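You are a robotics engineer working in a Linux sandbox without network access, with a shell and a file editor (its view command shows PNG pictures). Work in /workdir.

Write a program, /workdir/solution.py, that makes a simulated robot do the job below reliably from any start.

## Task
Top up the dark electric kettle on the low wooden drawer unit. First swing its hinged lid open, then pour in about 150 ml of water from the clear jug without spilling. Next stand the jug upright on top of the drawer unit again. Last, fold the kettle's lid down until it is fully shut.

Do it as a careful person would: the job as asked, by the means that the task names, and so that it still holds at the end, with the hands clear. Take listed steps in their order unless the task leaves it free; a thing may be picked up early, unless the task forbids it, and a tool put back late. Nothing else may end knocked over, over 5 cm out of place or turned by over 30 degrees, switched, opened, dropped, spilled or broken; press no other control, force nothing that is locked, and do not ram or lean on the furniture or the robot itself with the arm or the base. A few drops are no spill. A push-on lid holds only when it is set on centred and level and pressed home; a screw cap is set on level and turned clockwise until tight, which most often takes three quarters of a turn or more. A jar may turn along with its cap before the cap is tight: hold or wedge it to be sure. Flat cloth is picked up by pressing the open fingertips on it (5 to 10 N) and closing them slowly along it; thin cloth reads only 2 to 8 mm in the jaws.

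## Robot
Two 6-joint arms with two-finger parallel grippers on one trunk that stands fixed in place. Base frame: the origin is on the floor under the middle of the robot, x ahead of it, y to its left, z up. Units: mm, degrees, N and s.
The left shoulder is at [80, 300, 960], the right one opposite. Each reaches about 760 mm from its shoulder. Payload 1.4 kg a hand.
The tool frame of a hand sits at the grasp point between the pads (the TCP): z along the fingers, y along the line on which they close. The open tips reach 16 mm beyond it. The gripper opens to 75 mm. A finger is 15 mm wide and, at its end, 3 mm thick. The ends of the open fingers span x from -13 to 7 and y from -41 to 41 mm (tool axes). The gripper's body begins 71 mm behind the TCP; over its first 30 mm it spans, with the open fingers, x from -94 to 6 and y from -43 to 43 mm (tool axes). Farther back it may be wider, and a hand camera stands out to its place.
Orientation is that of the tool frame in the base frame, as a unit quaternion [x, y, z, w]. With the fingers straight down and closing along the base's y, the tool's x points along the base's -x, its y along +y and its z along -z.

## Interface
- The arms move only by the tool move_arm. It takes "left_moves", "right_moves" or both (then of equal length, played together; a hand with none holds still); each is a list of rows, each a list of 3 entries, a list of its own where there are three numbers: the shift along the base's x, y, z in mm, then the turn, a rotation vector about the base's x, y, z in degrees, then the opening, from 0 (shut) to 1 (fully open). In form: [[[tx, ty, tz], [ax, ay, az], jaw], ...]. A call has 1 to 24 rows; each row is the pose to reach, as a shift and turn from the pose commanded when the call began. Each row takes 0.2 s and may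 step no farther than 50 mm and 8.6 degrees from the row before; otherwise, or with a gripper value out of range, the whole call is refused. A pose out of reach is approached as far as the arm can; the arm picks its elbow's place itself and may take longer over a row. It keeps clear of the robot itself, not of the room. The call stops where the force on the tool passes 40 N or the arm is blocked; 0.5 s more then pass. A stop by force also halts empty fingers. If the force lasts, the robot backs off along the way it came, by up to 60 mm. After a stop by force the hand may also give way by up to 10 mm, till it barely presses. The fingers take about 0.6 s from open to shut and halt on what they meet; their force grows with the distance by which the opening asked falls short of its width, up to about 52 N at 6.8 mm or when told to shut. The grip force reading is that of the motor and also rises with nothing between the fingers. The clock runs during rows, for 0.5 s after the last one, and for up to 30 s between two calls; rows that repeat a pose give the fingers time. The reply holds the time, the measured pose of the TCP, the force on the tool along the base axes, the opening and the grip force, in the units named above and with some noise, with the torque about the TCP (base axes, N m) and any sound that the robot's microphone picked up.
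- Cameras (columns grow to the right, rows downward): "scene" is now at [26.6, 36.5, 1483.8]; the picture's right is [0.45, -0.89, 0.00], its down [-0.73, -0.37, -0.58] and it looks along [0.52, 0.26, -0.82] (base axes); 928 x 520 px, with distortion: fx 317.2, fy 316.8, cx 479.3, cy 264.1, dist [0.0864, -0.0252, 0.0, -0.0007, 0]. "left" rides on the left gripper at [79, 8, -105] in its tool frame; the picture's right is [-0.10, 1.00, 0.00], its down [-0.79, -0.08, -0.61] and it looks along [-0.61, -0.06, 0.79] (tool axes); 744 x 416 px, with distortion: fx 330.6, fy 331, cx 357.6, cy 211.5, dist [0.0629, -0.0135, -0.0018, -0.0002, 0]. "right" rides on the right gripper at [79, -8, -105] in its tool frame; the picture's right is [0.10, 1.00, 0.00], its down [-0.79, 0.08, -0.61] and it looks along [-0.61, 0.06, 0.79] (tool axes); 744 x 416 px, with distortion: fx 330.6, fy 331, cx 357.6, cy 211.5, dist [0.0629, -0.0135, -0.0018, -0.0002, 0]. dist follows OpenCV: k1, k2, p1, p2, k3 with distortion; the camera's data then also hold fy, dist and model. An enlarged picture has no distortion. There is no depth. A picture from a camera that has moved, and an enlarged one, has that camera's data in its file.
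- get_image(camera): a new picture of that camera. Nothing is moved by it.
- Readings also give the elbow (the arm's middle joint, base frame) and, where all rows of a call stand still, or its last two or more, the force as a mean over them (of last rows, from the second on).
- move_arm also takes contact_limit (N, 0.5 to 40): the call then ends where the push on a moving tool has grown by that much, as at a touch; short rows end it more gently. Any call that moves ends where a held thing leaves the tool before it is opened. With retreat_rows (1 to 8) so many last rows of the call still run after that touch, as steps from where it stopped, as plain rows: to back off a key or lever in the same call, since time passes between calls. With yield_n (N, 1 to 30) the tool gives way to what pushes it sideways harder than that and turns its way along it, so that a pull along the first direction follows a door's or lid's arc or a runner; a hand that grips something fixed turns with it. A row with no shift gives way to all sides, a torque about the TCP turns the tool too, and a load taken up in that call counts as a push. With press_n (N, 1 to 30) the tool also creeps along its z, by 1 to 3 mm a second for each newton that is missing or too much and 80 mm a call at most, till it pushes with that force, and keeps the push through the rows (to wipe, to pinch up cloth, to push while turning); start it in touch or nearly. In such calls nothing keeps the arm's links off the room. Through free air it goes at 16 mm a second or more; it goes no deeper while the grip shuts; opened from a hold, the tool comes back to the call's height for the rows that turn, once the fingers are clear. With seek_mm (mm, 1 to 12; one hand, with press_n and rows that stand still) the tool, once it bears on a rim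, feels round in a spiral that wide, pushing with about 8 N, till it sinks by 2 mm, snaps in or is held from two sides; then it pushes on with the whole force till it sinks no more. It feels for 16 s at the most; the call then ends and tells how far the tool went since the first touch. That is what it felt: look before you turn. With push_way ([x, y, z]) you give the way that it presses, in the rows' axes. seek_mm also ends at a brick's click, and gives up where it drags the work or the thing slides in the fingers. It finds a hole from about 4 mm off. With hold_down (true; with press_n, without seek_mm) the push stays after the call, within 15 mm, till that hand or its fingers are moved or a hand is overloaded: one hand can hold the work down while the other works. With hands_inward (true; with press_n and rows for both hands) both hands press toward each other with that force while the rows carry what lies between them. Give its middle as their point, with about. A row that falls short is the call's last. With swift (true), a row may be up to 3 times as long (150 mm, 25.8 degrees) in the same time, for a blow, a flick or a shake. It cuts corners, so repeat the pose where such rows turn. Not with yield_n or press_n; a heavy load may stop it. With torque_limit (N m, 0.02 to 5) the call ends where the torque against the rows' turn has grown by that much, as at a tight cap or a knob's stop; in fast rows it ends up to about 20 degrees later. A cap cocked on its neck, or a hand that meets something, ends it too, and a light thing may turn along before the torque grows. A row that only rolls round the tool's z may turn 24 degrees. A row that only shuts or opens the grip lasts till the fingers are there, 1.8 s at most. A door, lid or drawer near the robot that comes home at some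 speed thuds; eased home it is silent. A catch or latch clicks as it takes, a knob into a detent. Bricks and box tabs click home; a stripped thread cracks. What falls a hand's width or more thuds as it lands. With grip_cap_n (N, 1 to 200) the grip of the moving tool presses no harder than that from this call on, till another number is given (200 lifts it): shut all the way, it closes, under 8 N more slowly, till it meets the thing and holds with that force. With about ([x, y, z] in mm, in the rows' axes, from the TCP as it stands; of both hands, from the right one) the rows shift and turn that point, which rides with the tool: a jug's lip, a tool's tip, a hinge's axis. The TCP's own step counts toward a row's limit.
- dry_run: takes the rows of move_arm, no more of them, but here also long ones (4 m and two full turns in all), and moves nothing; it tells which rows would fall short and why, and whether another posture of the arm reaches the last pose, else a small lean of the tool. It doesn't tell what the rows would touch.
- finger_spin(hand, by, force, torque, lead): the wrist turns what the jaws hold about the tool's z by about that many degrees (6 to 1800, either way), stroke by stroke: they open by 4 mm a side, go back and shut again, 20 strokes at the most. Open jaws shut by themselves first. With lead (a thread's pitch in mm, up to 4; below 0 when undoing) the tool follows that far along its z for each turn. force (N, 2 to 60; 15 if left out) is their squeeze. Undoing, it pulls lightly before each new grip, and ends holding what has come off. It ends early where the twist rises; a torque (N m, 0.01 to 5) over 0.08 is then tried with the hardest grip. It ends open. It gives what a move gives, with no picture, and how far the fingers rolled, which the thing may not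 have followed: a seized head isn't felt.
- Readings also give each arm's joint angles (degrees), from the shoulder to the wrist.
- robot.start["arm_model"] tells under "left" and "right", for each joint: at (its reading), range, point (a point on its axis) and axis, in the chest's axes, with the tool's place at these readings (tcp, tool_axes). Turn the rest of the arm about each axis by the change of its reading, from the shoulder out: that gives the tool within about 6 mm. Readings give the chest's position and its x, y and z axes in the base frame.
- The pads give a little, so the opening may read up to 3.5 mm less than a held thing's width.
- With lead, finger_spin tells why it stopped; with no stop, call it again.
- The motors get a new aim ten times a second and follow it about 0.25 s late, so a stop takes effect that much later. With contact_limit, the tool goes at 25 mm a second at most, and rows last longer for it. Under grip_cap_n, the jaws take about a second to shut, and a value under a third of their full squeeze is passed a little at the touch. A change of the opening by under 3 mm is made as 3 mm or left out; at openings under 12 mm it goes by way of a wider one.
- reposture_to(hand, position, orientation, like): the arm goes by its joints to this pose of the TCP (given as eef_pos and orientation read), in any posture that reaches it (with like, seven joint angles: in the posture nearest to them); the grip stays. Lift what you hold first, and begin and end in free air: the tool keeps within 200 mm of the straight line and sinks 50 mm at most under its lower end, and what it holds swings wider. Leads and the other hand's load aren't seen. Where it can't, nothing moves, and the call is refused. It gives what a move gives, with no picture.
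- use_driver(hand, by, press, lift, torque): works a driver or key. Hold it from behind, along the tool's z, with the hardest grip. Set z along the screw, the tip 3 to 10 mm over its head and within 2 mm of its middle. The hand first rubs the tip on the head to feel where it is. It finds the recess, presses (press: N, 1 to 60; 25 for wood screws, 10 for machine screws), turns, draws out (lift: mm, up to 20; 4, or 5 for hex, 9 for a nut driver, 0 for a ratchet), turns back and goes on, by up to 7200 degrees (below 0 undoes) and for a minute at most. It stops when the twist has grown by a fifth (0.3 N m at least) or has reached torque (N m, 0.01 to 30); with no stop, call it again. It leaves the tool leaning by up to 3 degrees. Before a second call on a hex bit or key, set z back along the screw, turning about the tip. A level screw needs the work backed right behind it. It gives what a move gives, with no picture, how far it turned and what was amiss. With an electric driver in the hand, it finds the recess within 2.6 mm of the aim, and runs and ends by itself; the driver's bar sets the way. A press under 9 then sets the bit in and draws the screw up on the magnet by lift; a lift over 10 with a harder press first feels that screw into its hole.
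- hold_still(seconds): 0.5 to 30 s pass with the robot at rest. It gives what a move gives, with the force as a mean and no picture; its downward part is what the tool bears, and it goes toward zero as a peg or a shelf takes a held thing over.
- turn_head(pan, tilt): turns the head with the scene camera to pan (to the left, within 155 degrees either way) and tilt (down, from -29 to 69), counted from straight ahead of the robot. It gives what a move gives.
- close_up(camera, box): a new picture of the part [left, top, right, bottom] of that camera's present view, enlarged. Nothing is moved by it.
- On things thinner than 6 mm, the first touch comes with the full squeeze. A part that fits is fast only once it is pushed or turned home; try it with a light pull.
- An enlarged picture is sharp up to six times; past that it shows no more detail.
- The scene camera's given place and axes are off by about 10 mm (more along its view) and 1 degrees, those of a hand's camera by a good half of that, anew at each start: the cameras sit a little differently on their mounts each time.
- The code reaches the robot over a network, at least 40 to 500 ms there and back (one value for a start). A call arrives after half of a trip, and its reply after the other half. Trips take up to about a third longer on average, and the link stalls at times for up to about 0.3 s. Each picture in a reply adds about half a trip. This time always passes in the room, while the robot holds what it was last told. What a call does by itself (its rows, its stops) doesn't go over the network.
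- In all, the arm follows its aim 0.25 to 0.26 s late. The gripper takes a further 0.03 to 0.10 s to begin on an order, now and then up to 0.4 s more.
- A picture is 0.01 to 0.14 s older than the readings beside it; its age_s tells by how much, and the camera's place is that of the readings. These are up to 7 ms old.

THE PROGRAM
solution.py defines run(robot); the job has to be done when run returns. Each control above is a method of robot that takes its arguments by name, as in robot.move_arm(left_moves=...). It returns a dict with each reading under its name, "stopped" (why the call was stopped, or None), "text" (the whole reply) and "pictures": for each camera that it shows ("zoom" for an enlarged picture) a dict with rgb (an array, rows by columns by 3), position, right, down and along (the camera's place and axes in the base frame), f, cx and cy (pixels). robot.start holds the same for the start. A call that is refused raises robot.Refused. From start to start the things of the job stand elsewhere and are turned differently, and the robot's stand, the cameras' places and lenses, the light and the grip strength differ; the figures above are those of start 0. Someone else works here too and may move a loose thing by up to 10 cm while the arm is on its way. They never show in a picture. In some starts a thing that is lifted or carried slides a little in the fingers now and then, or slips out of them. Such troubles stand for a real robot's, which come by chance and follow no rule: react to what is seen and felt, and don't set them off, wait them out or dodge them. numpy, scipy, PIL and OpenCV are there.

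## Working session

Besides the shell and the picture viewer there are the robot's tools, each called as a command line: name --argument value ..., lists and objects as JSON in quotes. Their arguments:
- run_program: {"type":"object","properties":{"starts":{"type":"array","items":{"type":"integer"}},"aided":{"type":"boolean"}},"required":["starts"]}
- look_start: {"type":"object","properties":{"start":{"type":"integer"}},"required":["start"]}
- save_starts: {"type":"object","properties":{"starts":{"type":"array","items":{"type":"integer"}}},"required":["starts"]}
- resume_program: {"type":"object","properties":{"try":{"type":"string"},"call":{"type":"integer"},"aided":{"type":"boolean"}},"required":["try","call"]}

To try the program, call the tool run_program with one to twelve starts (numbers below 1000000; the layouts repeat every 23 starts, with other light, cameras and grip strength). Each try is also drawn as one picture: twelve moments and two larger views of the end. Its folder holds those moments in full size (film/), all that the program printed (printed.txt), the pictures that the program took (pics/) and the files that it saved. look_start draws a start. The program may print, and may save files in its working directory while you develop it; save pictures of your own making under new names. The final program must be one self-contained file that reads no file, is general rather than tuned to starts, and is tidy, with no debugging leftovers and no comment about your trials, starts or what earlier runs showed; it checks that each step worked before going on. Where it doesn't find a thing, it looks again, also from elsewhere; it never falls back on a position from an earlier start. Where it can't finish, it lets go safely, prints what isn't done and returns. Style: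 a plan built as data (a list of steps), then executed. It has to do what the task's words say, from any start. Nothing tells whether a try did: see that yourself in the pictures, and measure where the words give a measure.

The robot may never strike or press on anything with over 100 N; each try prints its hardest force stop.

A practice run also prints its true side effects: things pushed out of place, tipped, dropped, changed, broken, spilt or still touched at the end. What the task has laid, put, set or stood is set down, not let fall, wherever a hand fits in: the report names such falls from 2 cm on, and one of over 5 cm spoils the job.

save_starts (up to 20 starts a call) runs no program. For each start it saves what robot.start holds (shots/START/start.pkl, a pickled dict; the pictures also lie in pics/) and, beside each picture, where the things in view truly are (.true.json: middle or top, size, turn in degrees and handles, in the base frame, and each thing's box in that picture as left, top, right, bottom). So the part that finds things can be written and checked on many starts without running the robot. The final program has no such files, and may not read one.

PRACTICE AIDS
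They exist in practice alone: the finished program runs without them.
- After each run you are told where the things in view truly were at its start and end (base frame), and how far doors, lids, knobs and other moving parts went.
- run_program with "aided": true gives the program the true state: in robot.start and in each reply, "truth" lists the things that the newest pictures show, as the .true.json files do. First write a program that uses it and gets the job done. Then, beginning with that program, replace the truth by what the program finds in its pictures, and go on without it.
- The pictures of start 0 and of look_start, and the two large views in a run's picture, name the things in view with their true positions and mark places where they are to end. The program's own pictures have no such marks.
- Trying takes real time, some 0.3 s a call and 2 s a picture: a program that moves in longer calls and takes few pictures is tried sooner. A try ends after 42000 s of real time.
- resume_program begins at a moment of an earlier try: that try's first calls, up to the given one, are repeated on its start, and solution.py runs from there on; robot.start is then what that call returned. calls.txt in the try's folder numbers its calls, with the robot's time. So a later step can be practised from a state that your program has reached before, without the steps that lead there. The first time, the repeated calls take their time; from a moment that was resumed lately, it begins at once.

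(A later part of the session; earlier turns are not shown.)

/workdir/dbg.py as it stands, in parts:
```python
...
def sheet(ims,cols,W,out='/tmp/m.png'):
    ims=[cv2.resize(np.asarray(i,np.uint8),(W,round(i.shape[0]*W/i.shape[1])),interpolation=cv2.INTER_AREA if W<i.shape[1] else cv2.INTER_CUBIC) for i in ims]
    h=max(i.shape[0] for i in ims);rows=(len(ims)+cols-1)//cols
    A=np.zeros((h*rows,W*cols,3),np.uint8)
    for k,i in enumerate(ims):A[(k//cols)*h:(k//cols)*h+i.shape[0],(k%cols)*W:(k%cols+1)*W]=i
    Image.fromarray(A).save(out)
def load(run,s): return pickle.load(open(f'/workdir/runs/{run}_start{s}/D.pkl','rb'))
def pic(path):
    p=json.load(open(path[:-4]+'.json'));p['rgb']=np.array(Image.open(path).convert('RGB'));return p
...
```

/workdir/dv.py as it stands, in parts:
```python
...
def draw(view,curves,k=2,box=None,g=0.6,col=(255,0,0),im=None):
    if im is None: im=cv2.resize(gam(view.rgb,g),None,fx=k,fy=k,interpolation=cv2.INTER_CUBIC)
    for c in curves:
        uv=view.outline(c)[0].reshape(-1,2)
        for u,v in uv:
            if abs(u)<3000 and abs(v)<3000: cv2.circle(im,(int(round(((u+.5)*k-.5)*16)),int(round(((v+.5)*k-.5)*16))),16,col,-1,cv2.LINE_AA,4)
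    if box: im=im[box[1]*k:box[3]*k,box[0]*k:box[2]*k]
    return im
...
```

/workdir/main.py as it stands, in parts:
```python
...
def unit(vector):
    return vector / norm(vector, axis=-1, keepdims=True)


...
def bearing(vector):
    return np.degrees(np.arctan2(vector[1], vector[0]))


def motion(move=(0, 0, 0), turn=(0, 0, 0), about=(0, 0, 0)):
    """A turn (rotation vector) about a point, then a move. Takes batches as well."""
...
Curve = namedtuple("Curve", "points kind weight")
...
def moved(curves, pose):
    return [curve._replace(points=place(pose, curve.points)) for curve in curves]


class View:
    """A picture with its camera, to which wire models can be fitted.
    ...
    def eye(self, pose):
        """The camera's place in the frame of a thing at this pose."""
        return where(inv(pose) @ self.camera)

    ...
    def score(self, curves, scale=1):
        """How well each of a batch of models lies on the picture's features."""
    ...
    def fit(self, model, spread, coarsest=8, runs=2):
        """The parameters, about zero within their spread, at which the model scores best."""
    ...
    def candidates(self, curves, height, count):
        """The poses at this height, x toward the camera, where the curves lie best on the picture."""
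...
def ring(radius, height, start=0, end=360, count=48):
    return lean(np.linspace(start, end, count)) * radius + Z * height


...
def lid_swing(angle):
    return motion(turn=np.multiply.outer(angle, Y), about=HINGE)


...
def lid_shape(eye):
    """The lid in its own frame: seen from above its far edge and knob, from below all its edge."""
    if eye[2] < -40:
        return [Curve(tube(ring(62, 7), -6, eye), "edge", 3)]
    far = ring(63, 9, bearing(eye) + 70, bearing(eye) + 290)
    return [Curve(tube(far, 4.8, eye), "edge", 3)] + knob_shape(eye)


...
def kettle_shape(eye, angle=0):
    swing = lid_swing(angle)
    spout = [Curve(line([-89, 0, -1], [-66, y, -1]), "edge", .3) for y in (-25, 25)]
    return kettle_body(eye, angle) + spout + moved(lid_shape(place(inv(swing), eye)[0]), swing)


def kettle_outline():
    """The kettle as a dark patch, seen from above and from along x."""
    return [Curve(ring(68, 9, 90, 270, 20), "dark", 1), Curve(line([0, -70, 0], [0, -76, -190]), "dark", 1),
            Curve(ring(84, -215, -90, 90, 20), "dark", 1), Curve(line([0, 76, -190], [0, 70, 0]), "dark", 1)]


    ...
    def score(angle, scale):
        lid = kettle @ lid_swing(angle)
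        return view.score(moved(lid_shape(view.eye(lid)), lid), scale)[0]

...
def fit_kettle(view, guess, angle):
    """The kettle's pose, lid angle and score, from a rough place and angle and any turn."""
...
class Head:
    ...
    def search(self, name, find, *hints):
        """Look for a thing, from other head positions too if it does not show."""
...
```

```bash
cd /workdir && python - <<'E'
import glob,re,numpy as np
for f in sorted(glob.glob('runs/0[23]*_start*/log.txt')):
    if int(f[5:8])<26: continue
    t=open(f).read().split('>> unlatch_lid')
    for k,part in enumerate(t[1:]):
        prev=[x for x in t[k].split('\n') if ' r n' in x][-1]
        part=re.split(r'\n(?:<<|!!)',part)[0]
        rows=[x for x in part.split('\n') if ' r n2 ' in x]
        if not rows: continue
        z=[float(x.split()[7]) for x in [prev]+rows];d=np.diff(z)
        lid=re.search(r'lid (\S+)',rows[-1])
        print(f[5:17].split('/')[0],'F',len(rows)+2,'before %.1f maxstep %.1f'%(z[-2]-z[0],d[:-1].max() if len(d)>1 else 0),'last',np.round(d[-3:],1),'lid',lid and lid.group(1))
E
grep -n -A60 ">> lid_is_shut" runs/033_start70/log.txt | grep -v "fit " | cut -c1-260 | sed 's/ J [0-9. ]*t[0-9]* y[-0-9.]*//' | head -70
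```

```text
026_start1 F 9 before 4.2 maxstep 2.0 last [0.3 0.6 6.2] lid 3.4
026_start10 F 10 before 4.7 maxstep 1.6 last [0.2 1.2 7.1] lid 4.4
026_start9 F 8 before 4.2 maxstep 1.8 last [0.2 1.7 8.5] lid 5.9
027_start10 F 9 before 3.4 maxstep 1.6 last [ 0.3  0.4 10.2] lid 5.8
027_start11 F 14 before 6.4 maxstep 1.6 last [ 0.2  1.6 14.8] lid 8.7
027_start12 F 11 before 3.9 maxstep 0.8 last [0.4 0.8 9.5] lid 5.5
027_start8 F 8 before 7.9 maxstep 5.9 last [0.6 5.9 3.6] lid 5.9
029_start39 F 9 before 4.1 maxstep 1.8 last [0. 1. 9.] lid 5.7
029_start40 F 11 before 5.3 maxstep 2.0 last [ 0.7  0.4 17.3] lid 9.8
029_start41 F 8 before 2.6 maxstep 1.1 last [-0.1  0.7  7. ] lid 4.2
029_start42 F 7 before 2.7 maxstep 1.3 last [0.2 1.3 6. ] lid 3.8
029_start43 F 9 before 4.5 maxstep 1.6 last [ 0.4  0.8 10.4] lid 6.0
029_start44 F 7 before 2.1 maxstep 1.1 last [0.2 0.4 7.1] lid 4.1
029_start45 F 9 before 3.7 maxstep 1.7 last [0.4 0.3 6.8] lid 3.8
030_start28 F 9 before 3.2 maxstep 0.9 last [0.4 0.8 7.4] lid 4.4
030_start31 F 11 before 3.5 maxstep 1.2 last [ 0.3  0.5 12.1] lid 7.1
030_start35 F 13 before 4.4 maxstep 1.1 last [ 0.3  0.7 15.3] lid 8.6
030_start42 F 8 before 7.1 maxstep 4.9 last [0.5 4.9 2.7] lid 4.1
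031_start42 F 8 before 8.5 maxstep 6.0 last [0.3 6.  2.3] lid 4.6
032_start47 F 14 before 6.5 maxstep 1.5 last [0.5 0.5 8.7] lid 4.8
032_start49 F 8 before 3.7 maxstep 1.8 last [0.2 1.2 7.6] lid 5.0
032_start50 F 13 before 6.9 maxstep 2.6 last [ 0.3  0.7 13.7] lid 7.2
032_start51 F 8 before 3.6 maxstep 1.6 last [ 0.5  0.6 11.9] lid 6.8
032_start53 F 13 before 7.0 maxstep 1.8 last [1.2 0.4 0.7] lid 0.2
032_start58 F 8 before 2.2 maxstep 0.9 last [-0.2  0.3  5.9] lid 3.6
032_start65 F 10 before 3.6 maxstep 1.4 last [ 0.4  0.7 11.2] lid 6.7
032_start66 F 12 before 6.6 maxstep 2.5 last [ 0.7  0.7 12.2] lid 7.2
033_start65 F 10 before 3.6 maxstep 1.2 last [0.4 0.5 5.4] lid 3.4
033_start66 F 10 before 7.4 maxstep 2.7 last [ 0.9  2.7 10. ] lid 6.7
033_start70 F 16 before 7.8 maxstep 2.1 last [0.4 0.5 0.8] lid 0.2
033_start70 F 16 before 7.6 maxstep 1.8 last [0.3 0.6 0.4] lid 0.2
033_start70 F 16 before 7.3 maxstep 2.0 last [-0.1  0.8  0.5] lid 0.2
033_start70 F 16 before 7.0 maxstep 1.9 last [0.6 0.1 0.8] lid 0.2
033_start70 F 18 before 7.5 maxstep 1.5 last [ 0.5  0.7 22.2] lid 12.2
033_start76 F 14 before 8.2 maxstep 1.7 last [ 0.   1.3 13. ] lid 7.4
033_start88 F 11 before 4.1 maxstep 1.4 last [ 0.6  0.1 11.9] lid 6.7
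033_start89 F 7 before 7.9 maxstep 4.4 last [1.2 4.4 2.2] lid 4.1
431:>> lid_is_shut #305
438-<< lid_is_shut False lid 84.9 V 119.3 offL -3.6 10.4 -9.7 offR -8.0 11.9 -5.8 skew 2.1 1.4 1.8 |  lid 82.1 K 623.0 -29.0 719.0 t1 y-29.0
439->> grip_knob #308
440-   #309 t525.6 r n23 P 564.3 -206.1 934.2 F -4.4 -0.9 -0.1 w75.0 | lid 82.1 K 623.0 -29.0 719.0 t1 y-29.0 right hand out of reach, approached as far as the arm can: row 15 (row 15: the arm can't take that pose from this postur
441-!! the right arm fell short
442->> clear_hands #309
443-   #310 t529.2 r n14 P 358.9 -297.7 946.3 F 6.2 0.9 1.9 w75.0 | lid 82.1 K 623.0 -29.0 719.0 t1 y-29.0
444-<< clear_hands None lid 84.9 V 119.3 offL -3.6 10.4 -9.7 offR -8.0 11.9 -5.8 skew 2.1 1.4 1.8 |  lid 82.1 K 623.0 -29.0 719.0 t1 y-29.0
445:>> lid_is_shut #310
452-<< lid_is_shut False lid 84.7 V 119.3 offL -3.6 10.4 -9.7 offR -8.0 11.9 -5.8 skew 2.1 1.4 1.8 |  lid 82.1 K 623.0 -29.0 719.0 t1 y-29.0
453->> grip_knob #313
454-   #314 t538.9 r n22 P 657.6 -157.8 936.5 F -5.9 0.5 -0.1 w75.0 | lid 82.1 K 623.0 -29.0 719.0 t1 y-29.0
455-   #315 t540.0 r n2 P 657.0 -161.1 932.9 F 0.1 0.8 0.8 w75.0 | lid 82.1 K 623.0 -29.0 719.0 t1 y-29.0
456-   #316 t541.2 r n2 P 656.9 -161.1 919.2 F 7.1 -1.8 1.5 w75.0 | lid 82.1 K 623.0 -29.0 719.0 t1 y-29.0
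457-   #317 t542.3 r n2 P 658.0 -162.2 932.8 F 4.4 -1.2 -0.2 w75.0 | lid 82.1 K 623.0 -29.0 719.0 t1 y-29.0
458-   #318 t543.5 r n2 P 656.5 -159.7 926.7 F -3.9 0.4 -0.8 w75.0 | lid 82.1 K 623.0 -29.0 719.0 t1 y-29.0
459-   look #319 right
460-   knob sc 0.68 shift -11.4 -0.0 -3.6
461-   #320 t545.2 r n2 P 650.4 -154.0 934.6 F -5.0 0.6 -2.7 w41.0 | lid 82.1 K 623.0 -29.0 719.0 t1 y-29.0
462-   #321 t546.4 r n2 P 650.9 -153.8 934.9 F -3.9 0.3 0.5 w41.0 | lid 82.1 K 623.0 -29.0 719.0 t1 y-29.0
463-   #322 t547.5 r n2 P 650.9 -153.8 934.8 F -3.4 -0.6 -0.3 w41.0 | lid 82.1 K 623.0 -29.0 719.0 t1 y-29.0
464-   #323 t548.7 r n2 P 650.9 -153.8 934.8 F -3.6 0.5 -0.2 w41.0 | lid 82.1 K 623.0 -29.0 719.0 t1 y-29.0
465-   #324 t549.9 r n2 P 650.9 -153.8 934.8 F -4.2 -0.8 -0.1 w41.0 | lid 82.1 K 623.0 -29.0 719.0 t1 y-29.0
466-   look #325 right
467-   knob sc 0.75 shift 1.8 0.0 -1.2
468-   #326 t553.9 r n14 P 664.5 -62.5 937.9 F -6.4 -3.8 -3.0 w41.2 | lid 79.3 K 627.0 -27.0 721.0 t2 y-25.0
469-   #327 t555.1 r n2 P 663.2 -52.6 938.2 F 0.6 -2.9 -0.6 w41.0 | lid 74.8 K 629.0 -25.0 723.0 t4 y-25.0
470-   #328 t556.3 r n2 P 663.2 -52.9 937.0 F 4.5 -2.0 1.3 w41.2 | lid 74.7 K 630.0 -25.0 723.0 t4 y-24.0
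471-   #329 t557.4 r n2 P 662.9 -52.1 937.6 F -0.3 -2.6 1.7 w41.2 | lid 74.7 K 630.0 -25.0 723.0 t4 y-23.0
472-   #330 t558.7 r n2 P 666.0 -56.7 934.2 F -3.7 -3.0 -1.6 w41.2 | lid 73.8 K 630.0 -25.0 723.0 t4 y-23.0
473-   #331 t560.7 r n6 P 661.3 -42.1 934.7 F 4.2 -0.2 -0.3 w41.0 | lid 68.4 K 624.0 -27.0 719.0 t0 y-24.0
474-   #332 t563.1 r n7 P 661.2 -41.4 935.7 F -3.0 -0.4 -0.5 w0.0 | lid 68.4 K 624.0 -27.0 719.0 t0 y-24.0
475-!! the fingers missed the lid's knob
476->> clear_hands #332
477-   #333 t565.0 r n6 P 662.3 -36.2 926.1 F 5.1 0.6 1.1 w0.0 | lid 68.4 K 624.0 -27.0 719.0 t0 y-24.0
478-   #334 t566.4 r n7 P 664.6 -52.3 926.2 F -6.6 0.1 -0.7 w0.0 | lid 68.4 K 624.0 -27.0 719.0 t0 y-24.0 right hand out of reach, approached as far as the arm can: row 3 (row 3: joint 3 at its end (1 is at the shoulder); short by
479-!! the right arm fell short
480->> clear_hands #334
481-   #335 t567.7 r n22 P 662.6 -56.2 916.7 F -5.5 0.9 -1.7 w75.0 | lid 68.4 K 624.0 -27.0 719.0 t0 y-24.0 right hand out of reach, approached as far as the arm can: row 2 (row 2: joint 3 at its end (1 is at the shoulder); short 
482-!! the right arm fell short
483->> clear_hands #335
484-   #336 t568.9 r n22 P 660.6 -62.0 918.2 F -6.2 0.3 -2.1 w75.0 | lid 68.4 K 624.0 -27.0 719.0 t0 y-24.0 right hand out of reach, approached as far as the arm can: row 2 (row 2: joint 3 at its end (1 is at the shoulder); short 
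485-!! the right arm fell short
```

```bash
cd /workdir && grep -o "right hand out of reach.*" runs/033_start70/log.txt | cut -c1-600; grep -h -o "hand out of reach.*" runs/0[23]*/log.txt | cut -c1-140 | sort | uniq -c; grep -n -A14 ">> bring_jug" runs/033_start76/log.txt | cut -c1-150 | head -24;  grep -n -A22 ">> water_is_poured" runs/033_start89/log.txt | cut -c1-150 | head -18; grep -A12 ">> lower_lid" runs/033_start88/log.txt | cut -c1-150 | head -24; ls runs/033_start76/pics runs/033_start89/pics | grep png | tr '\n' ' '
```

```text
right hand out of reach, approached as far as the arm can: row 15 (row 15: the arm can't take that pose from this posture; short by 21.0 mm and 6.0 degrees)
right hand out of reach, approached as far as the arm can: row 3 (row 3: joint 3 at its end (1 is at the shoulder); short by 10.0 mm and 0.0 degrees)
right hand out of reach, approached as far as the arm can: row 2 (row 2: joint 3 at its end (1 is at the shoulder); short by 9.0 mm and 2.0 degrees)
right hand out of reach, approached as far as the arm can: row 2 (row 2: joint 3 at its end (1 is at the shoulder); short by 7.0 mm and 1.0 degrees)
      1 hand out of reach, approached as far as the arm can: row 15 (row 15: the arm can't take that pose from this posture; short by 21.0 mm and 6.
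      1 hand out of reach, approached as far as the arm can: row 2 (row 2: joint 3 at its end (1 is at the shoulder); short by 7.0 mm and 1.0 degree
      1 hand out of reach, approached as far as the arm can: row 2 (row 2: joint 3 at its end (1 is at the shoulder); short by 9.0 mm and 2.0 degree
      1 hand out of reach, approached as far as the arm can: row 3 (row 3: joint 3 at its end (1 is at the shoulder); short by 10.0 mm and 0.0 degre
109:>> bring_jug_to_kettle #73
110-   fit round_parts sc 0.43 move 13.8 9.6 -14.8 turn -1.2 0.4 0.0
111-   fit shape sc 0.35 move 0.5 0.1 -0.6 turn -0.3 0.0 -0.7
112-   fit shape sc 0.35 move 0.1 0.1 0.1 turn -0.0 0.0 -0.4
113-   fit round_parts sc 0.47 move 4.6 8.2 4.2 turn -1.1 0.7 0.0
114-   fit shape sc 0.32 move 0.3 -0.2 -0.5 turn 0.1 0.0 1.5
115-   fit shape sc 0.32 move -0.3 -0.1 0.3 turn 0.0 -0.0 0.4
116-!! the lid is no longer open
117->> clear_hands #76
118-   look #77 left
119-   fit held_jug_shape sc 0.22 slide 1.9 -1.6 1.5 1.5 2.2
120-   #78 t120.3 l n18 P 456.0 134.8 737.2 F -3.5 1.3 0.3 w5.7 | lid 83.7 K 586.0 4.0 719.0 t1 y-39.0 J 465.0 106.0 706.0 t2 y42.0   est J 454.6 92.7
121-   #79 t121.3 l n2 P 453.7 135.8 733.9 F 0.5 0.0 -0.4 w5.7 | lid 83.7 K 586.0 4.0 719.0 t1 y-39.0 J 462.0 107.0 703.0 t2 y43.0   est J 452.3 93.8 
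122-   #80 t122.4 l n2 P 452.1 136.3 732.2 F 2.1 -1.2 -2.7 w5.7 | lid 83.7 K 586.0 4.0 719.0 t1 y-39.0 J 461.0 108.0 701.0 t1 y43.0   est J 450.5 94.5
123-   look #81 left
--
162:>> bring_jug_to_kettle #108
163-   fit round_parts sc 0.32 move 13.6 -0.6 -13.7 turn -0.3 0.5 -0.0
164-   fit shape sc 0.27 move 1.3 0.4 -2.1 turn -0.1 0.1 -0.6
165-   fit shape sc 0.29 move -0.1 -0.1 -0.1 turn -0.1 -0.0 0.5
166-   fit round_parts sc 0.42 move 3.7 0.6 5.6 turn -0.6 0.8 0.0
167-   fit shape sc 0.29 move 0.2 -0.0 -0.3 turn 0.0 0.1 2.0
168-   fit shape sc 0.29 move 0.0 -0.0 -0.1 turn 0.0 -0.0 -0.1
169-   fit round_parts sc 0.12 move -34.9 -22.8 -7.3 turn -0.2 -0.3 -0.0
72:>> water_is_poured #46
73-   fit jug_shape sc 0.13 move 0.1 0.7 0.1 turn -0.5 0.3 0.0
74-   water 274.2 sc 0.14 ()
75-   fit jug_shape sc 0.11 move 8.5 5.0 -1.2 turn 0.7 0.4 0.0
76-   water 366.0 sc 0.04 ()
77-   fit jug_shape sc 0.10 move -4.5 0.3 5.1 turn 0.3 -0.1 0.0
78-   water 291.3 sc 0.04 ()
79-   fit jug_shape sc 0.11 move -3.9 -3.6 4.1 turn -0.4 -0.5 -0.0
80-   water 550.2 sc 0.09 ()
81-   fit jug_shape sc 0.14 move 8.3 2.7 -7.0 turn 0.0 0.5 0.0
82-   water 323.6 sc 0.06 ()
83-   fit jug_shape sc 0.11 move 3.7 -1.2 -7.0 turn 0.1 0.4 0.0
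84-   water 317.2 sc 0.04 ()
85-   fit jug_shape sc 0.42 move 2.8 0.1 3.7 turn 0.7 -0.3 -0.0
86-   water 231.7 sc 0.45 ()
87-<< water_is_poured False lid 81.3 V 231.7 offL -15.8 -7.9 20.5 offR -10.6 0.7 34.5 skew 3.2 1.9 1.3 |  lid 85.0 K 623.0 -31.0 719.0 t1 y-36.0 J 490
88->> grip_jug #59
89-   #60 t85.0 l n9 P 460.1 151.0 903.7 F -8.0 3.4 -1.3 w74.9 | lid 85.0 K 623.0 -31.0 719.0 t1 y-36.0 J 490.0 105.0 660.0 t0 y-129.0
>> lower_lid #122
   #123 t198.9 r n7 P 646.0 -77.1 937.1 F 3.7 0.5 -0.5 w14.3 | lid 83.2 K 621.0 -32.0 720.0 t1 y-40.0 J 468.0 51.0 660.0 t0 y-130.0
   #124 t203.6 r n20 P 560.2 -8.2 853.4 F -4.6 -4.5 5.6 w14.0 | lid 6.3 K 621.0 -32.0 720.0 t1 y-41.0 J 468.0 51.0 660.0 t0 y-130.0
<< lower_lid None lid 82.2 V 86.2 offL 21.9 7.4 2.2 offR -2.6 -4.0 10.5 skew -2.3 -2.5 -0.8 |  lid 6.3 K 621.0 -32.0 720.0 t1 y-41.0 J 468.0 51.0 660.
>> press_lid_home #124
   #125 t204.6 r n2 P 559.3 -8.8 852.1 F 2.8 0.6 0.0 w14.0 | lid 5.7 K 621.0 -32.0 720.0 t1 y-41.0 J 468.0 51.0 660.0 t0 y-130.0
   #126 t206.2 r n2 P 559.0 -10.7 848.8 F -0.4 0.7 -0.4 w0.0 | lid 2.6 K 621.0 -32.0 720.0 t1 y-41.0 J 468.0 51.0 660.0 t0 y-130.0 stopped in row 2 (r
!! the right arm was stopped: stopped in row 2 (right hand): the held thing left the tool; the commanded pose is now the measured one
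>> clear_hands #126
   #127 t208.0 r n6 P 557.6 -11.2 846.7 F -0.8 -0.3 -0.9 w0.0 | lid 2.6 K 621.0 -32.0 720.0 t1 y-41.0 J 468.0 51.0 660.0 t0 y-130.0
   #128 t210.0 r n7 P 509.3 -74.1 888.0 F 4.9 1.2 -3.9 w0.0 | lid 2.6 K 621.0 -32.0 720.0 t1 y-41.0 J 468.0 51.0 660.0 t0 y-130.0
   #129 t215.1 r n22 P 354.8 -300.8 939.6 F -0.9 -0.4 0.1 w74.3 | lid 2.6 K 621.0 -32.0 720.0 t1 y-41.0 J 468.0 51.0 660.0 t0 y-130.0
<< clear_hands None lid 82.2 V 86.2 offL 21.9 7.4 2.2 offR -2.6 -4.0 10.5 skew -2.3 -2.5 -0.8 |  lid 2.6 K 621.0 -32.0 720.0 t1 y-41.0 J 468.0 51.0 66
--
>> lower_lid #141
   #142 t235.1 r n7 P 559.0 -6.3 845.6 F -1.1 -1.6 3.3 w14.5 | lid 2.5 K 621.0 -32.0 720.0 t0 y-40.0 J 468.0 51.0 660.0 t0 y-130.0
   #143 t235.9 r n1 P 560.1 -8.1 846.0 F -3.2 -1.6 1.3 w14.5 | lid 2.5 K 621.0 -32.0 720.0 t0 y-40.0 J 468.0 51.0 660.0 t0 y-130.0
<< lower_lid None lid 1.0 V 86.2 offL 21.9 7.4 2.2 offR -8.7 -3.9 0.2 skew -2.3 -2.5 -0.8 |  lid 2.5 K 621.0 -32.0 720.0 t0 y-40.0 J 468.0 51.0 660.0 
>> press_lid_home #143
   #144 t236.9 r n2 P 559.7 -7.7 845.1 F -2.4 -0.4 4.1 w14.5 | lid 2.5 K 621.0 -32.0 720.0 t0 y-40.0 J 468.0 51.0 660.0 t0 y-130.0
   #145 t237.9 r n2 P 559.4 -7.8 844.6 F -0.2 0.5 5.5 w14.5 | lid 2.4 K 621.0 -32.0 720.0 t0 y-40.0 J 468.0 51.0 660.0 t0 y-130.0
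   #146 t238.9 r n2 P 559.2 -8.1 843.2 F -2.6 0.2 5.4 w14.5 | lid 2.1 K 621.0 -32.0 720.0 t0 y-40.0 J 468.0 51.0 660.0 t0 y-130.0
   #147 t239.9 r n2 P 559.0 -8.0 842.6 F 1.4 1.5 5.9 w14.5 | lid 2.0 K 621.0 -32.0 720.0 t0 y-40.0 J 468.0 51.0 660.0 t0 y-130.0
   #148 t240.9 r n2 P 559.0 -9.2 841.0 F -3.9 -1.0 10.4 w14.5 | lid 1.9 K 621.0 -32.0 720.0 t0 y-40.0 J 468.0 51.0 660.0 t0 y-130.0
000_left.png 000_right.png 000_scene.png 002_scene.png 003_zoom.png 006_left.png 007_left.png 009_left.png 012_right.png 013_right.png 017_right.png 069_scene.png 070_zoom.png 072_scene.png 073_zoom.png 074_zoom.png 075_zoom.png 079_left.png 081_left.png 085_left.png 087_left.png 090_left.png 093_scene.png 094_zoom.png 095_left.png 100_left.png 113_scene.png 114_zoom.png 115_zoom.png 120_left.png 124_left.png 128_left.png 130_left.png 132_left.png 135_scene.png 136_zoom.png 137_zoom.png 138_zoom.png 140_scene.png 141_zoom.png 142_zoom.png 143_zoom.png 145_scene.png 146_zoom.png 149_left.png 154_left.png 161_left.png 168_left.png 170_left.png 174_left.png 185_scene.png 186_zoom.png 187_zoom.png 189_scene.png 190_zoom.png 192_right.png 194_right.png 218_scene.png 219_zoom.png 000_left.png 000_right.png 000_scene.png 002_scene.png 003_zoom.png 006_left.png 007_left.png 011_left.png 015_right.png 016_right.png 019_right.png 057_scene.png 058_zoom.png 060_scene.png 061_zoom.png 062_zoom.png 063_zoom.png 064_zoom.png 065_zoom.png 067_scene.png 068_zoom.png 069_zoom.png 070_zoom.png 071_zoom.png 075_left.png 077_left.png 081_left.png 084_left.png 087_left.png 089_scene.png 090_zoom.png 095_left.png 097_left.png 105_left.png 113_left.png 115_left.png 119_left.png 131_scene.png 132_zoom.png 133_zoom.png 134_zoom.png 136_scene.png 137_zoom.png 139_right.png 143_right.png 165_scene.png 166_zoom.png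 
```

```bash
cd /workdir && python - <<'E'
from dbg import *
fs=['runs/033_start76/pics/%s.png'%n for n in ('070_zoom','094_zoom','136_zoom','141_zoom','146_zoom')]+['runs/033_start89/pics/%s.png'%n for n in ('061_zoom','068_zoom','071_zoom','058_zoom')]
sheet([np.array(Image.open(f).convert('RGB')) for f in fs],3,560)
E
```

```text
(no output)
```

View /tmp/m.png

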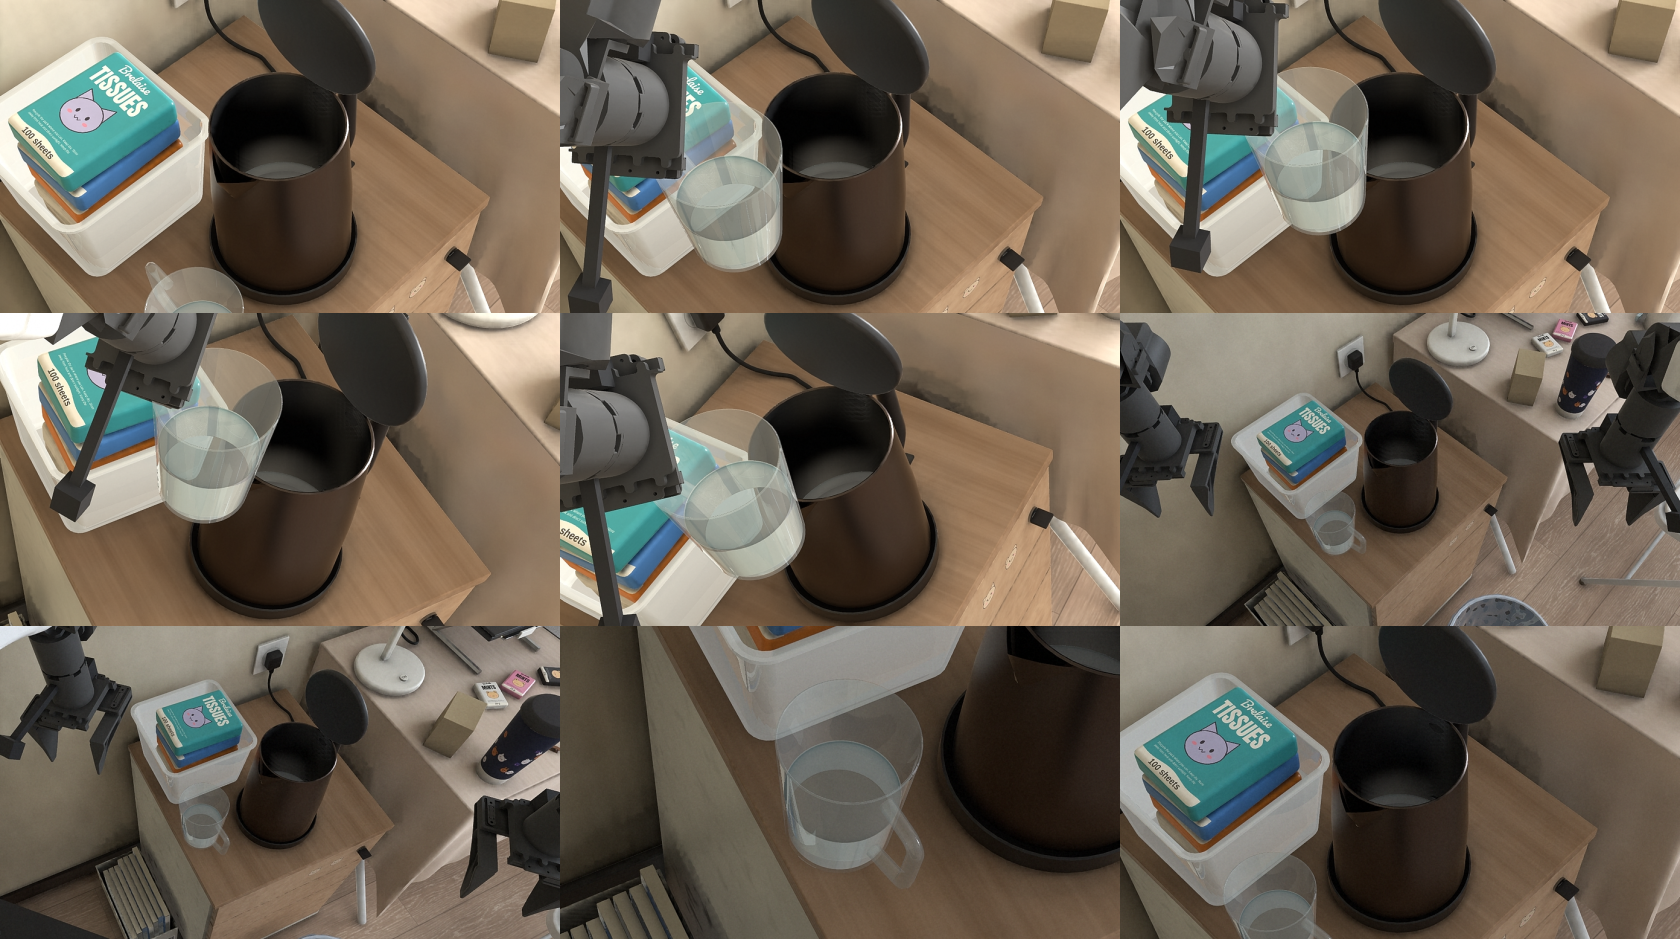

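```bash
cd /workdir && sed -n 1,6p runs/033_start76/calls.txt | cut -c1-200; grep -n close_up runs/033_start76/calls.txt | cut -c1-160; cat > h1.py <<'E'
from dbg import *
import re,os
def head_pics(minrun=26):
    """yields (dir, kind, scene file, [zoom files])"""
    for d in sorted(glob.glob('runs/0[23]*_start*')):
        if int(d[5:8])<minrun: continue
        fs=sorted(glob.glob(d+'/pics/*.png'));cur=None
        for f in fs+['x_scene.png']:
            if '000_' in f: continue
            if f.endswith('scene.png'):
                if cur and cur[1]: yield d,cur[0],cur[1]
                cur=(f,[])
            elif f.endswith('zoom.png') and cur: cur[1].append(f)
if __name__=='__main__':
    for d,s,z in head_pics(33):
        print(d,s[-13:],[round(json.load(open(f[:-4]+'.json'))['f']) for f in z])
E
python h1.py | head -40
```

```text
1 1.4 s turn_head
2 1.6 s get_image
3 2.0 s close_up
4 8.7 s move_arm
5 8.8 s get_image
6 9.3 s get_image
3:3 2.0 s close_up
56:56 85.7 s close_up
59:59 89.4 s close_up
60:60 89.7 s close_up
61:61 90.2 s close_up
76:76 113.2 s close_up
92:92 141.5 s close_up
93:93 141.8 s close_up
111:111 167.4 s close_up
112:112 169.7 s close_up
113:113 172.1 s close_up
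116:116 176.2 s close_up
117:117 178.6 s close_up
118:118 180.8 s close_up
121:121 185.2 s close_up
156:156 255.5 s close_up
157:157 255.9 s close_up
160:160 258.2 s close_up
186:186 304.0 s close_up
runs/033_start65 002_scene.png [1433]
runs/033_start65 059_scene.png [1433]
runs/033_start65 062_scene.png [763, 2195]
runs/033_start65 083_scene.png [1433]
runs/033_start65 126_scene.png [754, 2217]
runs/033_start65 130_scene.png [1433]
runs/033_start65 164_scene.png [1433]
runs/033_start66 002_scene.png [1409]
runs/033_start66 064_scene.png [1409]
runs/033_start66 067_scene.png [752, 2572, 2236]
runs/033_start66 088_scene.png [1409]
runs/033_start66 130_scene.png [752, 2259]
runs/033_start66 134_scene.png [1409]
runs/033_start66 163_scene.png [1419]
runs/033_start70 002_scene.png [1434]
runs/033_start70 064_scene.png [1434]
runs/033_start70 122_scene.png [1434]
runs/033_start70 173_scene.png [1434]
runs/033_start70 228_scene.png [1434]
runs/033_start70 283_scene.png [1434]
runs/033_start70 286_scene.png [757, 2200]
runs/033_start70 305_scene.png [1434]
runs/033_start70 344_scene.png [757, 2231]
runs/033_start70 348_scene.png [1434]
runs/033_start70 353_scene.png [1434]
runs/033_start76 002_scene.png [1408]
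runs/033_start76 069_scene.png [1408]
runs/033_start76 072_scene.png [746, 2569, 2138]
runs/033_start76 093_scene.png [1408]
runs/033_start76 113_scene.png [763, 2222]
runs/033_start76 135_scene.png [1408, 1233, 1326]
runs/033_start76 140_scene.png [1414, 1749, 1973]
runs/033_start76 145_scene.png [1417]
runs/033_start76 185_scene.png [746, 2165]
runs/033_start76 189_scene.png [1408]
runs/033_start76 218_scene.png [1419]
runs/033_start88 002_scene.png [1417]
runs/033_start88 063_scene.png [1407]
runs/033_start88 066_scene.png [758, 2190]
runs/033_start88 089_scene.png [1407]
```

```bash
cd /workdir && cat > h2.py <<'E'
from h1 import *
from multiprocessing import Pool
def one(a):
    d,s,z=a
    sv=View(pic(s));v=View(pic(z[0]))
    g=next(sv.candidates(kettle_outline(),822,3));out=[]
    for ang in (0,85):
        K,A,sc=fit_kettle(v,g,ang);lid=K@lid_swing(A)
        ls=v.score(moved(lid_shape(v.eye(lid)),lid))[0]
        parts=[v.score([c])[0] for c in moved(kettle_shape(v.eye(K),A),K)[:7]]
        out.append((A,sc,ls,bearing(K[:3,0]),parts,K))
    return d,s,z,g,out
if __name__=='__main__':
    items=[a for a in head_pics(29) if 1200<json.load(open(a[2][0][:-4]+'.json'))['f']<1600]
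    print(len(items))
    with Pool(2) as p: R=p.map(one,items)
    pickle.dump(R,open('/tmp/h2.pkl','wb'))
E
export OMP_NUM_THREADS=1 OPENBLAS_NUM_THREADS=1; time python h2.py; python - <<'E'
from dbg import *
R=pickle.load(open('/tmp/h2.pkl','rb'))
last=None
for d,s,z,g,(a,b) in R:
    if d!=last: print('\n'+d[5:],end=' ');last=d
    print('| %.0f %02.0f/%02.0f %.0f %02.0f/%02.0f'%(a[0],100*a[1],100*a[2],b[0],100*b[1],100*b[2]),end=' ')
E
```

```text
132

029_start39 | -1 46/48 89 31/18 | 0 36/29 81 41/27 | -0 34/26 82 39/38 | -0 28/23 81 38/43 | -0 33/29 81 41/42 | 0 37/35 55 33/15 
029_start40 | 0 49/50 85 34/14 | -1 31/35 76 42/28 | -1 31/38 77 42/28 | 0 28/33 79 44/48 | 0 46/50 55 27/15 
029_start41 | -0 48/49 54 31/10 | -0 39/36 85 42/31 | -0 36/33 85 42/30 | -0 37/35 84 41/34 | 0 48/51 84 33/10 
029_start42 | -0 48/50 76 36/14 | -0 38/32 84 44/38 
029_start43 | 0 48/50 85 33/11 | -0 31/27 81 41/28 | -0 34/29 81 41/32 | -0 30/27 80 40/27 | 0 48/48 86 32/15 
029_start44 | -0 47/50 90 36/10 | -0 37/31 84 44/40 | -0 32/29 84 40/40 | -0 31/26 85 39/42 | 0 48/50 -1 43/50 
029_start45 | -0 43/47 85 33/12 | -0 30/24 82 40/38 | -0 29/22 84 39/29 | -0 27/24 83 38/39 | -0 42/49 80 31/12 
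030_start28 | -0 45/50 58 30/16 | -0 33/37 84 41/33 | -0 32/37 84 41/33 | -0 32/35 80 45/47 | 0 48/49 56 29/13 
030_start31 | -0 44/48 53 28/12 | -0 35/31 83 45/49 | -0 35/34 84 44/43 | -0 35/33 84 43/43 | 0 47/49 59 33/14 
030_start35 | -0 47/51 52 30/11 | -0 32/24 83 43/34 | -0 32/25 83 42/35 | -0 36/32 83 44/36 | -0 36/32 83 41/40 | -0 32/28 83 41/44 | -0 43/50 52 31/18 
030_start42 | -0 47/48 73 36/15 | -0 35/30 84 44/36 
031_start42 | -0 47/49 75 35/13 | -0 36/29 84 43/36 
032_start47 | 0 52/52 85 37/14 | 0 35/30 82 48/42 | -0 39/31 83 45/39 | -0 32/27 82 44/41 | -0 47/51 88 34/14 
032_start49 | 0 47/49 88 33/10 | -0 36/32 82 41/34 | -0 33/34 82 37/42 | -0 31/29 82 39/36 | 0 47/52 -0 38/43 
032_start50 | 0 49/51 85 34/12 | -0 31/26 81 42/44 | -0 31/34 82 39/45 | -0 27/23 81 40/43 | 0 48/52 -2 28/12 
032_start51 | 0 48/49 86 34/11 | -0 33/34 81 43/44 | -0 36/31 81 43/42 | 0 33/33 84 39/28 | 0 49/50 85 32/13 
032_start53 | 0 46/48 86 32/14 | -0 30/35 84 39/35 | -1 27/28 85 35/28 | -0 31/37 85 37/38 | 0 45/50 88 31/14 
032_start58 | 0 46/48 88 33/11 | -0 30/33 85 41/37 | -1 31/34 82 42/41 | -0 29/33 82 38/34 | 0 44/48 54 30/12 
032_start65 | -0 48/50 79 36/15 | -0 37/35 85 40/39 | -0 35/36 85 38/41 | 0 31/37 85 34/27 
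032_start66 | 0 52/52 88 37/15 | -0 40/35 84 47/43 | -0 40/35 84 46/41 | -0 32/37 81 43/32 | -0 33/40 77 44/29 | 0 50/51 86 34/13 
033_start65 | -0 49/51 84 34/13 | -0 38/36 85 45/45 | -0 32/28 85 38/41 | -0 31/36 85 36/33 | 0 46/49 76 34/15 
033_start66 | 0 52/53 89 36/16 | 0 31/36 80 46/33 | -0 35/29 80 46/34 | -0 30/31 80 44/33 | 0 49/52 85 34/13 
033_start70 | -0 47/50 86 34/13 | 0 49/48 80 35/14 | 0 49/49 72 35/16 | 0 48/49 87 33/11 | 0 49/50 68 33/13 | -0 39/35 83 42/29 | -0 32/27 85 40/28 | -0 31/23 85 39/26 | -0 31/24 85 39/26 
033_start76 | -0 48/50 85 36/13 | -0 38/30 84 44/34 | -0 35/28 84 32/14 | -2 29/25 84 29/13 | -0 25/20 84 29/16 | -0 25/19 85 36/34 | 75 27/23 84 38/30 | -0 45/50 82 34/12 
033_start88 | 0 51/51 77 34/13 | -0 35/43 82 45/40 | -0 32/28 81 38/33 | -0 29/32 82 40/42 | 1 44/50 88 33/14 | 0 48/52 85 33/13 
033_start89 | -0 46/48 86 34/14 | -0 29/32 81 41/31 | -0 29/33 80 40/29 | -0 30/32 80 38/26 | 0 47/49 84 30/14 
real	1m58.032s
user	3m44.064s
sys	0m3.648s
```

```bash
cd /workdir && cat > h3.py <<'E'
from h1 import *
R=pickle.load(open('/tmp/h2.pkl','rb'))
ims=[]
for want,k in (('033_start76',2),('033_start66',1),('029_start40',1),('033_start70',7),('029_start39',5),('032_start65',3)):
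    d,s,z,g,(a,b)=[r for r in R if want in r[0]][k]
    h=a if want=='029_start39' else b
    v=View(pic(z[0]));A,sc,ls,yaw,parts,K=h;print(want,A,yaw,np.round(parts,2).tolist())
    ims.append(draw(v,moved(kettle_shape(v.eye(K),A),K),2,(250,0,700,520)))
sheet(ims,3,520)
E
python h3.py
```

```text
033_start76 84.5 -59.895374723494186 [0.23, 0.42, 0.46, 0.68, -0.08, 0.4, 0.14]
033_start66 79.60000000000001 -38.974722298958156 [0.5, 0.37, 0.53, 0.75, 0.69, 0.32, 0.33]
029_start40 76.5 -38.6828116175956 [0.41, 0.33, 0.51, 0.7, 0.68, 0.18, 0.28]
033_start70 84.9 -28.569516683023217 [0.48, 0.33, 0.5, 0.56, 0.17, 0.4, 0.26]
029_start39 0.30000000000000204 9.79066833013596 [0.43, 0.4, 0.52, 0.41, 0.12, 0.08, 0.5]
032_start65 84.8 -37.453182148156934 [0.37, 0.48, 0.37, 0.37, 0.17, 0.53, 0.27]
```

View /tmp/m.png

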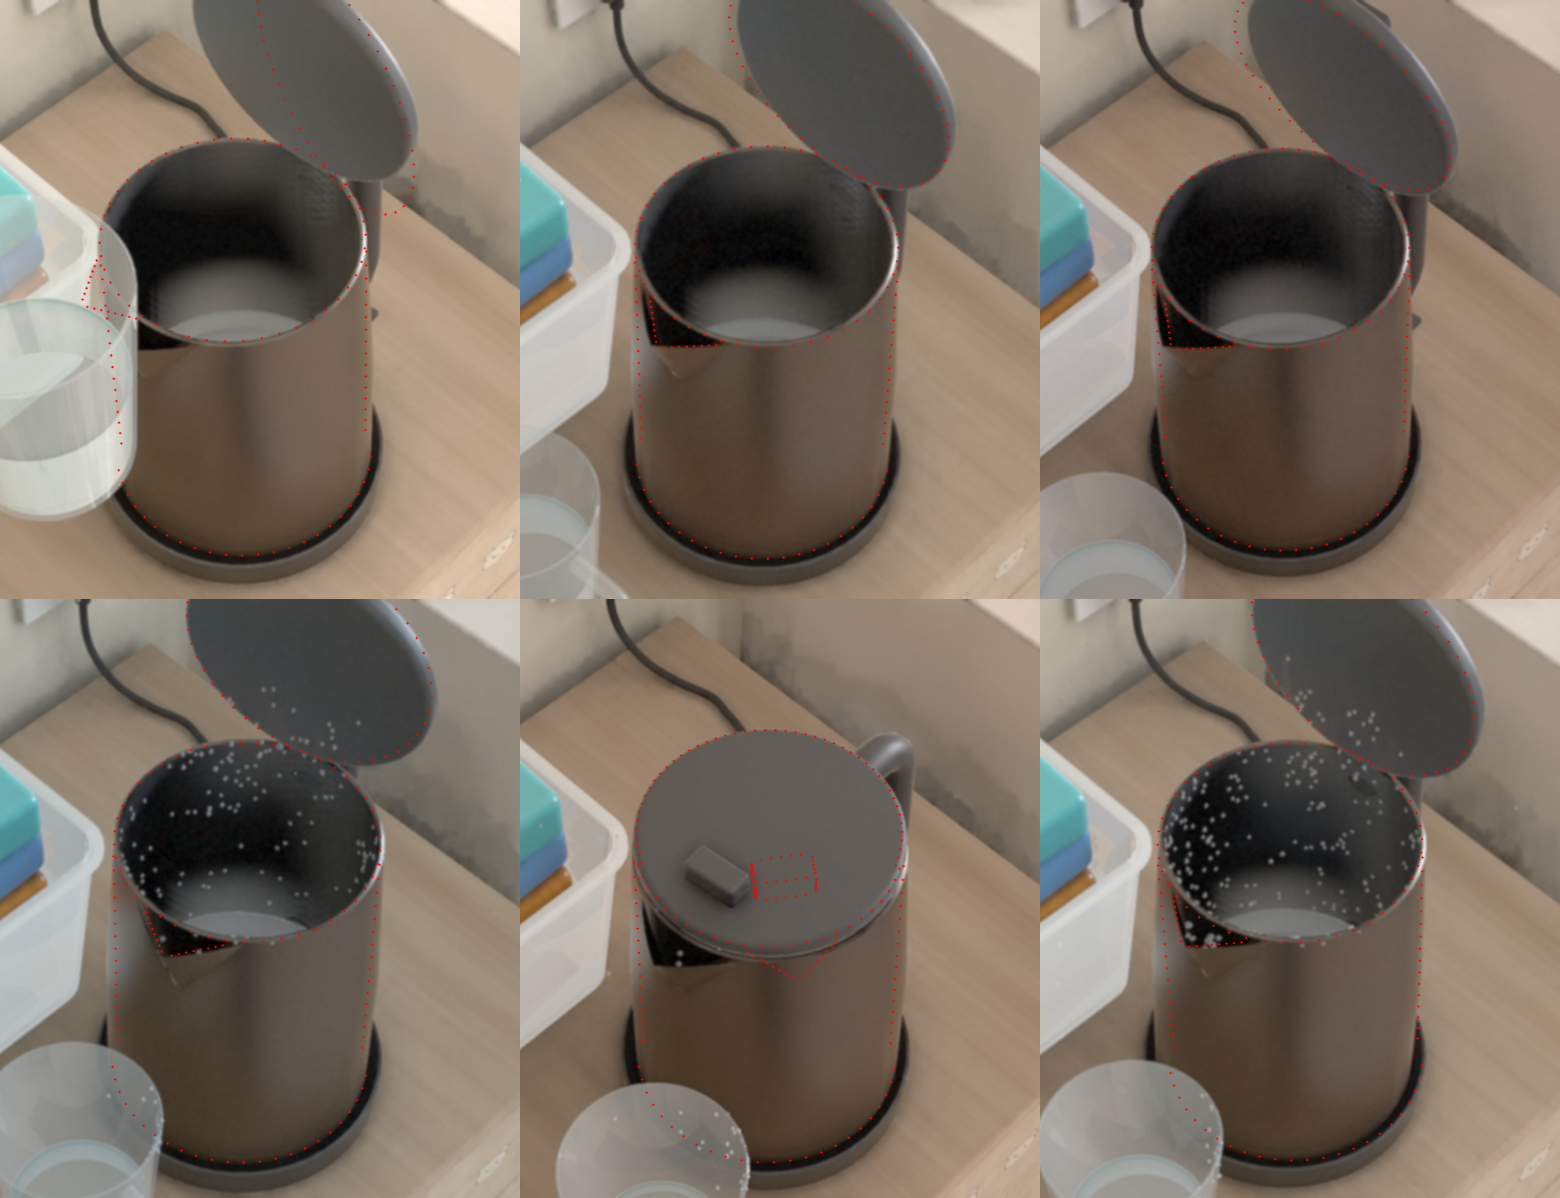

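```bash
cd /workdir && cat > h4.py <<'E'
from h1 import *
from scipy.optimize import minimize
R=pickle.load(open('/tmp/h2.pkl','rb'))
S=[];seen=set()
for d,s,z,g,(a,b) in R:
    if b[0]>70 and b[2]>.24 and d not in seen:
        seen.add(d);S.append((d,View(pic(z[0])),b[5],b[0]))
out=[]
for d,v,K,A in S[::2]:
  for kind in ('edge','dark'):
    eye=v.eye(K@lid_swing(84.7))
    def model(p):
        sp=ring(1,0)*(63+p[:,0])[:,None,None]+np.c_[p[:,1],p[:,2],7+p[:,3]][:,None]
        n=unit(np.cross(np.gradient(ring(62,7),axis=0),eye-ring(62,7)))
        pts=sp-(4+p[:,4])[:,None,None]*n
        P=K@motion(turn=np.outer(p[:,5],Z))@lid_swing(84.7+p[:,6])
        pts=pts@np.swapaxes(P[:,:3,:3],1,2)+P[:,None,:3,3]
        return [Curve(pts[:,::sg],kind,1)]
    res=[]
    for sg in ((1,-1) if kind=='dark' else (1,)):
        p,sc=v.fit(model,np.array([3,1,.01,2,3,2,1.]),8,2);res.append((sc,sg,p))
    sc,sg,p=max(res,key=lambda r:r[0]);print(d[5:],kind,sg,'%.2f'%sc,p+[63,0,0,7,4,0,84.7]);out.append((kind,p))
for k in ('edge','dark'): print(k,np.median([p for kk,p in out if kk==k],0)+[63,0,0,7,4,0,84.7])
E
python h4.py
```

```text
029_start39 edge 1 0.46 [66.5  1.6 -0.   6.6  2.6 -0.4 82.6]
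029_start39 dark -1 0.34 [67.   1.8  0.   7.4  2.2 -0.1 82.2]
029_start41 edge 1 0.47 [65.9  0.5 -0.   6.1  2.6 -0.8 82.7]
029_start41 dark -1 0.41 [66.6  1.4  0.   7.3  2.2 -0.4 82.2]
029_start43 edge 1 0.44 [61.9  0.2  0.   3.5  5.3 -1.  83.9]
029_start43 dark -1 0.35 [63.8  0.7 -0.   3.9  3.6 -0.4 84. ]
029_start45 edge 1 0.43 [64.6  1.3  0.   5.3  3.3  0.4 84.3]
029_start45 dark -1 0.37 [65.4  1.2  0.   5.8  2.8  0.6 84. ]
030_start31 edge 1 0.49 [64.2  0.4 -0.   6.5  4.3  0.2 83.4]
030_start31 dark -1 0.40 [65.8  1.5 -0.   7.5  2.9  0.9 83.5]
030_start42 edge 1 0.45 [62.5  0.9  0.   8.8  6.4  0.3 83. ]
030_start42 dark -1 0.31 [62.2  0.2 -0.   6.2  7.  -0.5 84.2]
032_start47 edge 1 0.45 [65.9  0.2 -0.   6.4  3.2  0.5 83.3]
032_start47 dark -1 0.37 [66.3  1.1 -0.   7.9  2.9  0.9 82.7]
032_start50 edge 1 0.46 [65.   0.4 -0.   5.   3.1  0.5 83.3]
032_start50 dark -1 0.35 [65.8  0.8 -0.   5.8  2.5  0.7 83. ]
032_start53 edge 1 0.46 [65.8 -0.  -0.   5.3  2.4 -0.1 84. ]
032_start53 dark -1 0.38 [67.6  0.5  0.   6.   0.8  0.6 84. ]
032_start65 edge 1 0.44 [61.3  1.2  0.   8.5  7.2 -0.2 84.3]
032_start65 dark -1 0.37 [66.9  0.   0.   8.4  3.4  0.8 84. ]
033_start65 edge 1 0.47 [63.5  0.7 -0.   7.4  4.9  0.3 84.7]
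033_start65 dark -1 0.38 [66.2  0.7 -0.   7.9  2.7  0.8 84.7]
033_start70 edge 1 0.48 [67.3  1.  -0.   5.9  1.8 -1.  82.9]
033_start70 dark -1 0.43 [68.   1.8  0.   7.2  1.3 -0.7 82.3]
033_start88 edge 1 0.47 [63.2  0.5 -0.   4.5  4.5 -0.  84. ]
033_start88 dark -1 0.40 [64.9  0.7 -0.   5.   3.1  0.5 84. ]
edge [64.6  0.5 -0.   6.1  3.3 -0.  83.4]
dark [66.2  0.8 -0.   7.2  2.8  0.6 84. ]
```

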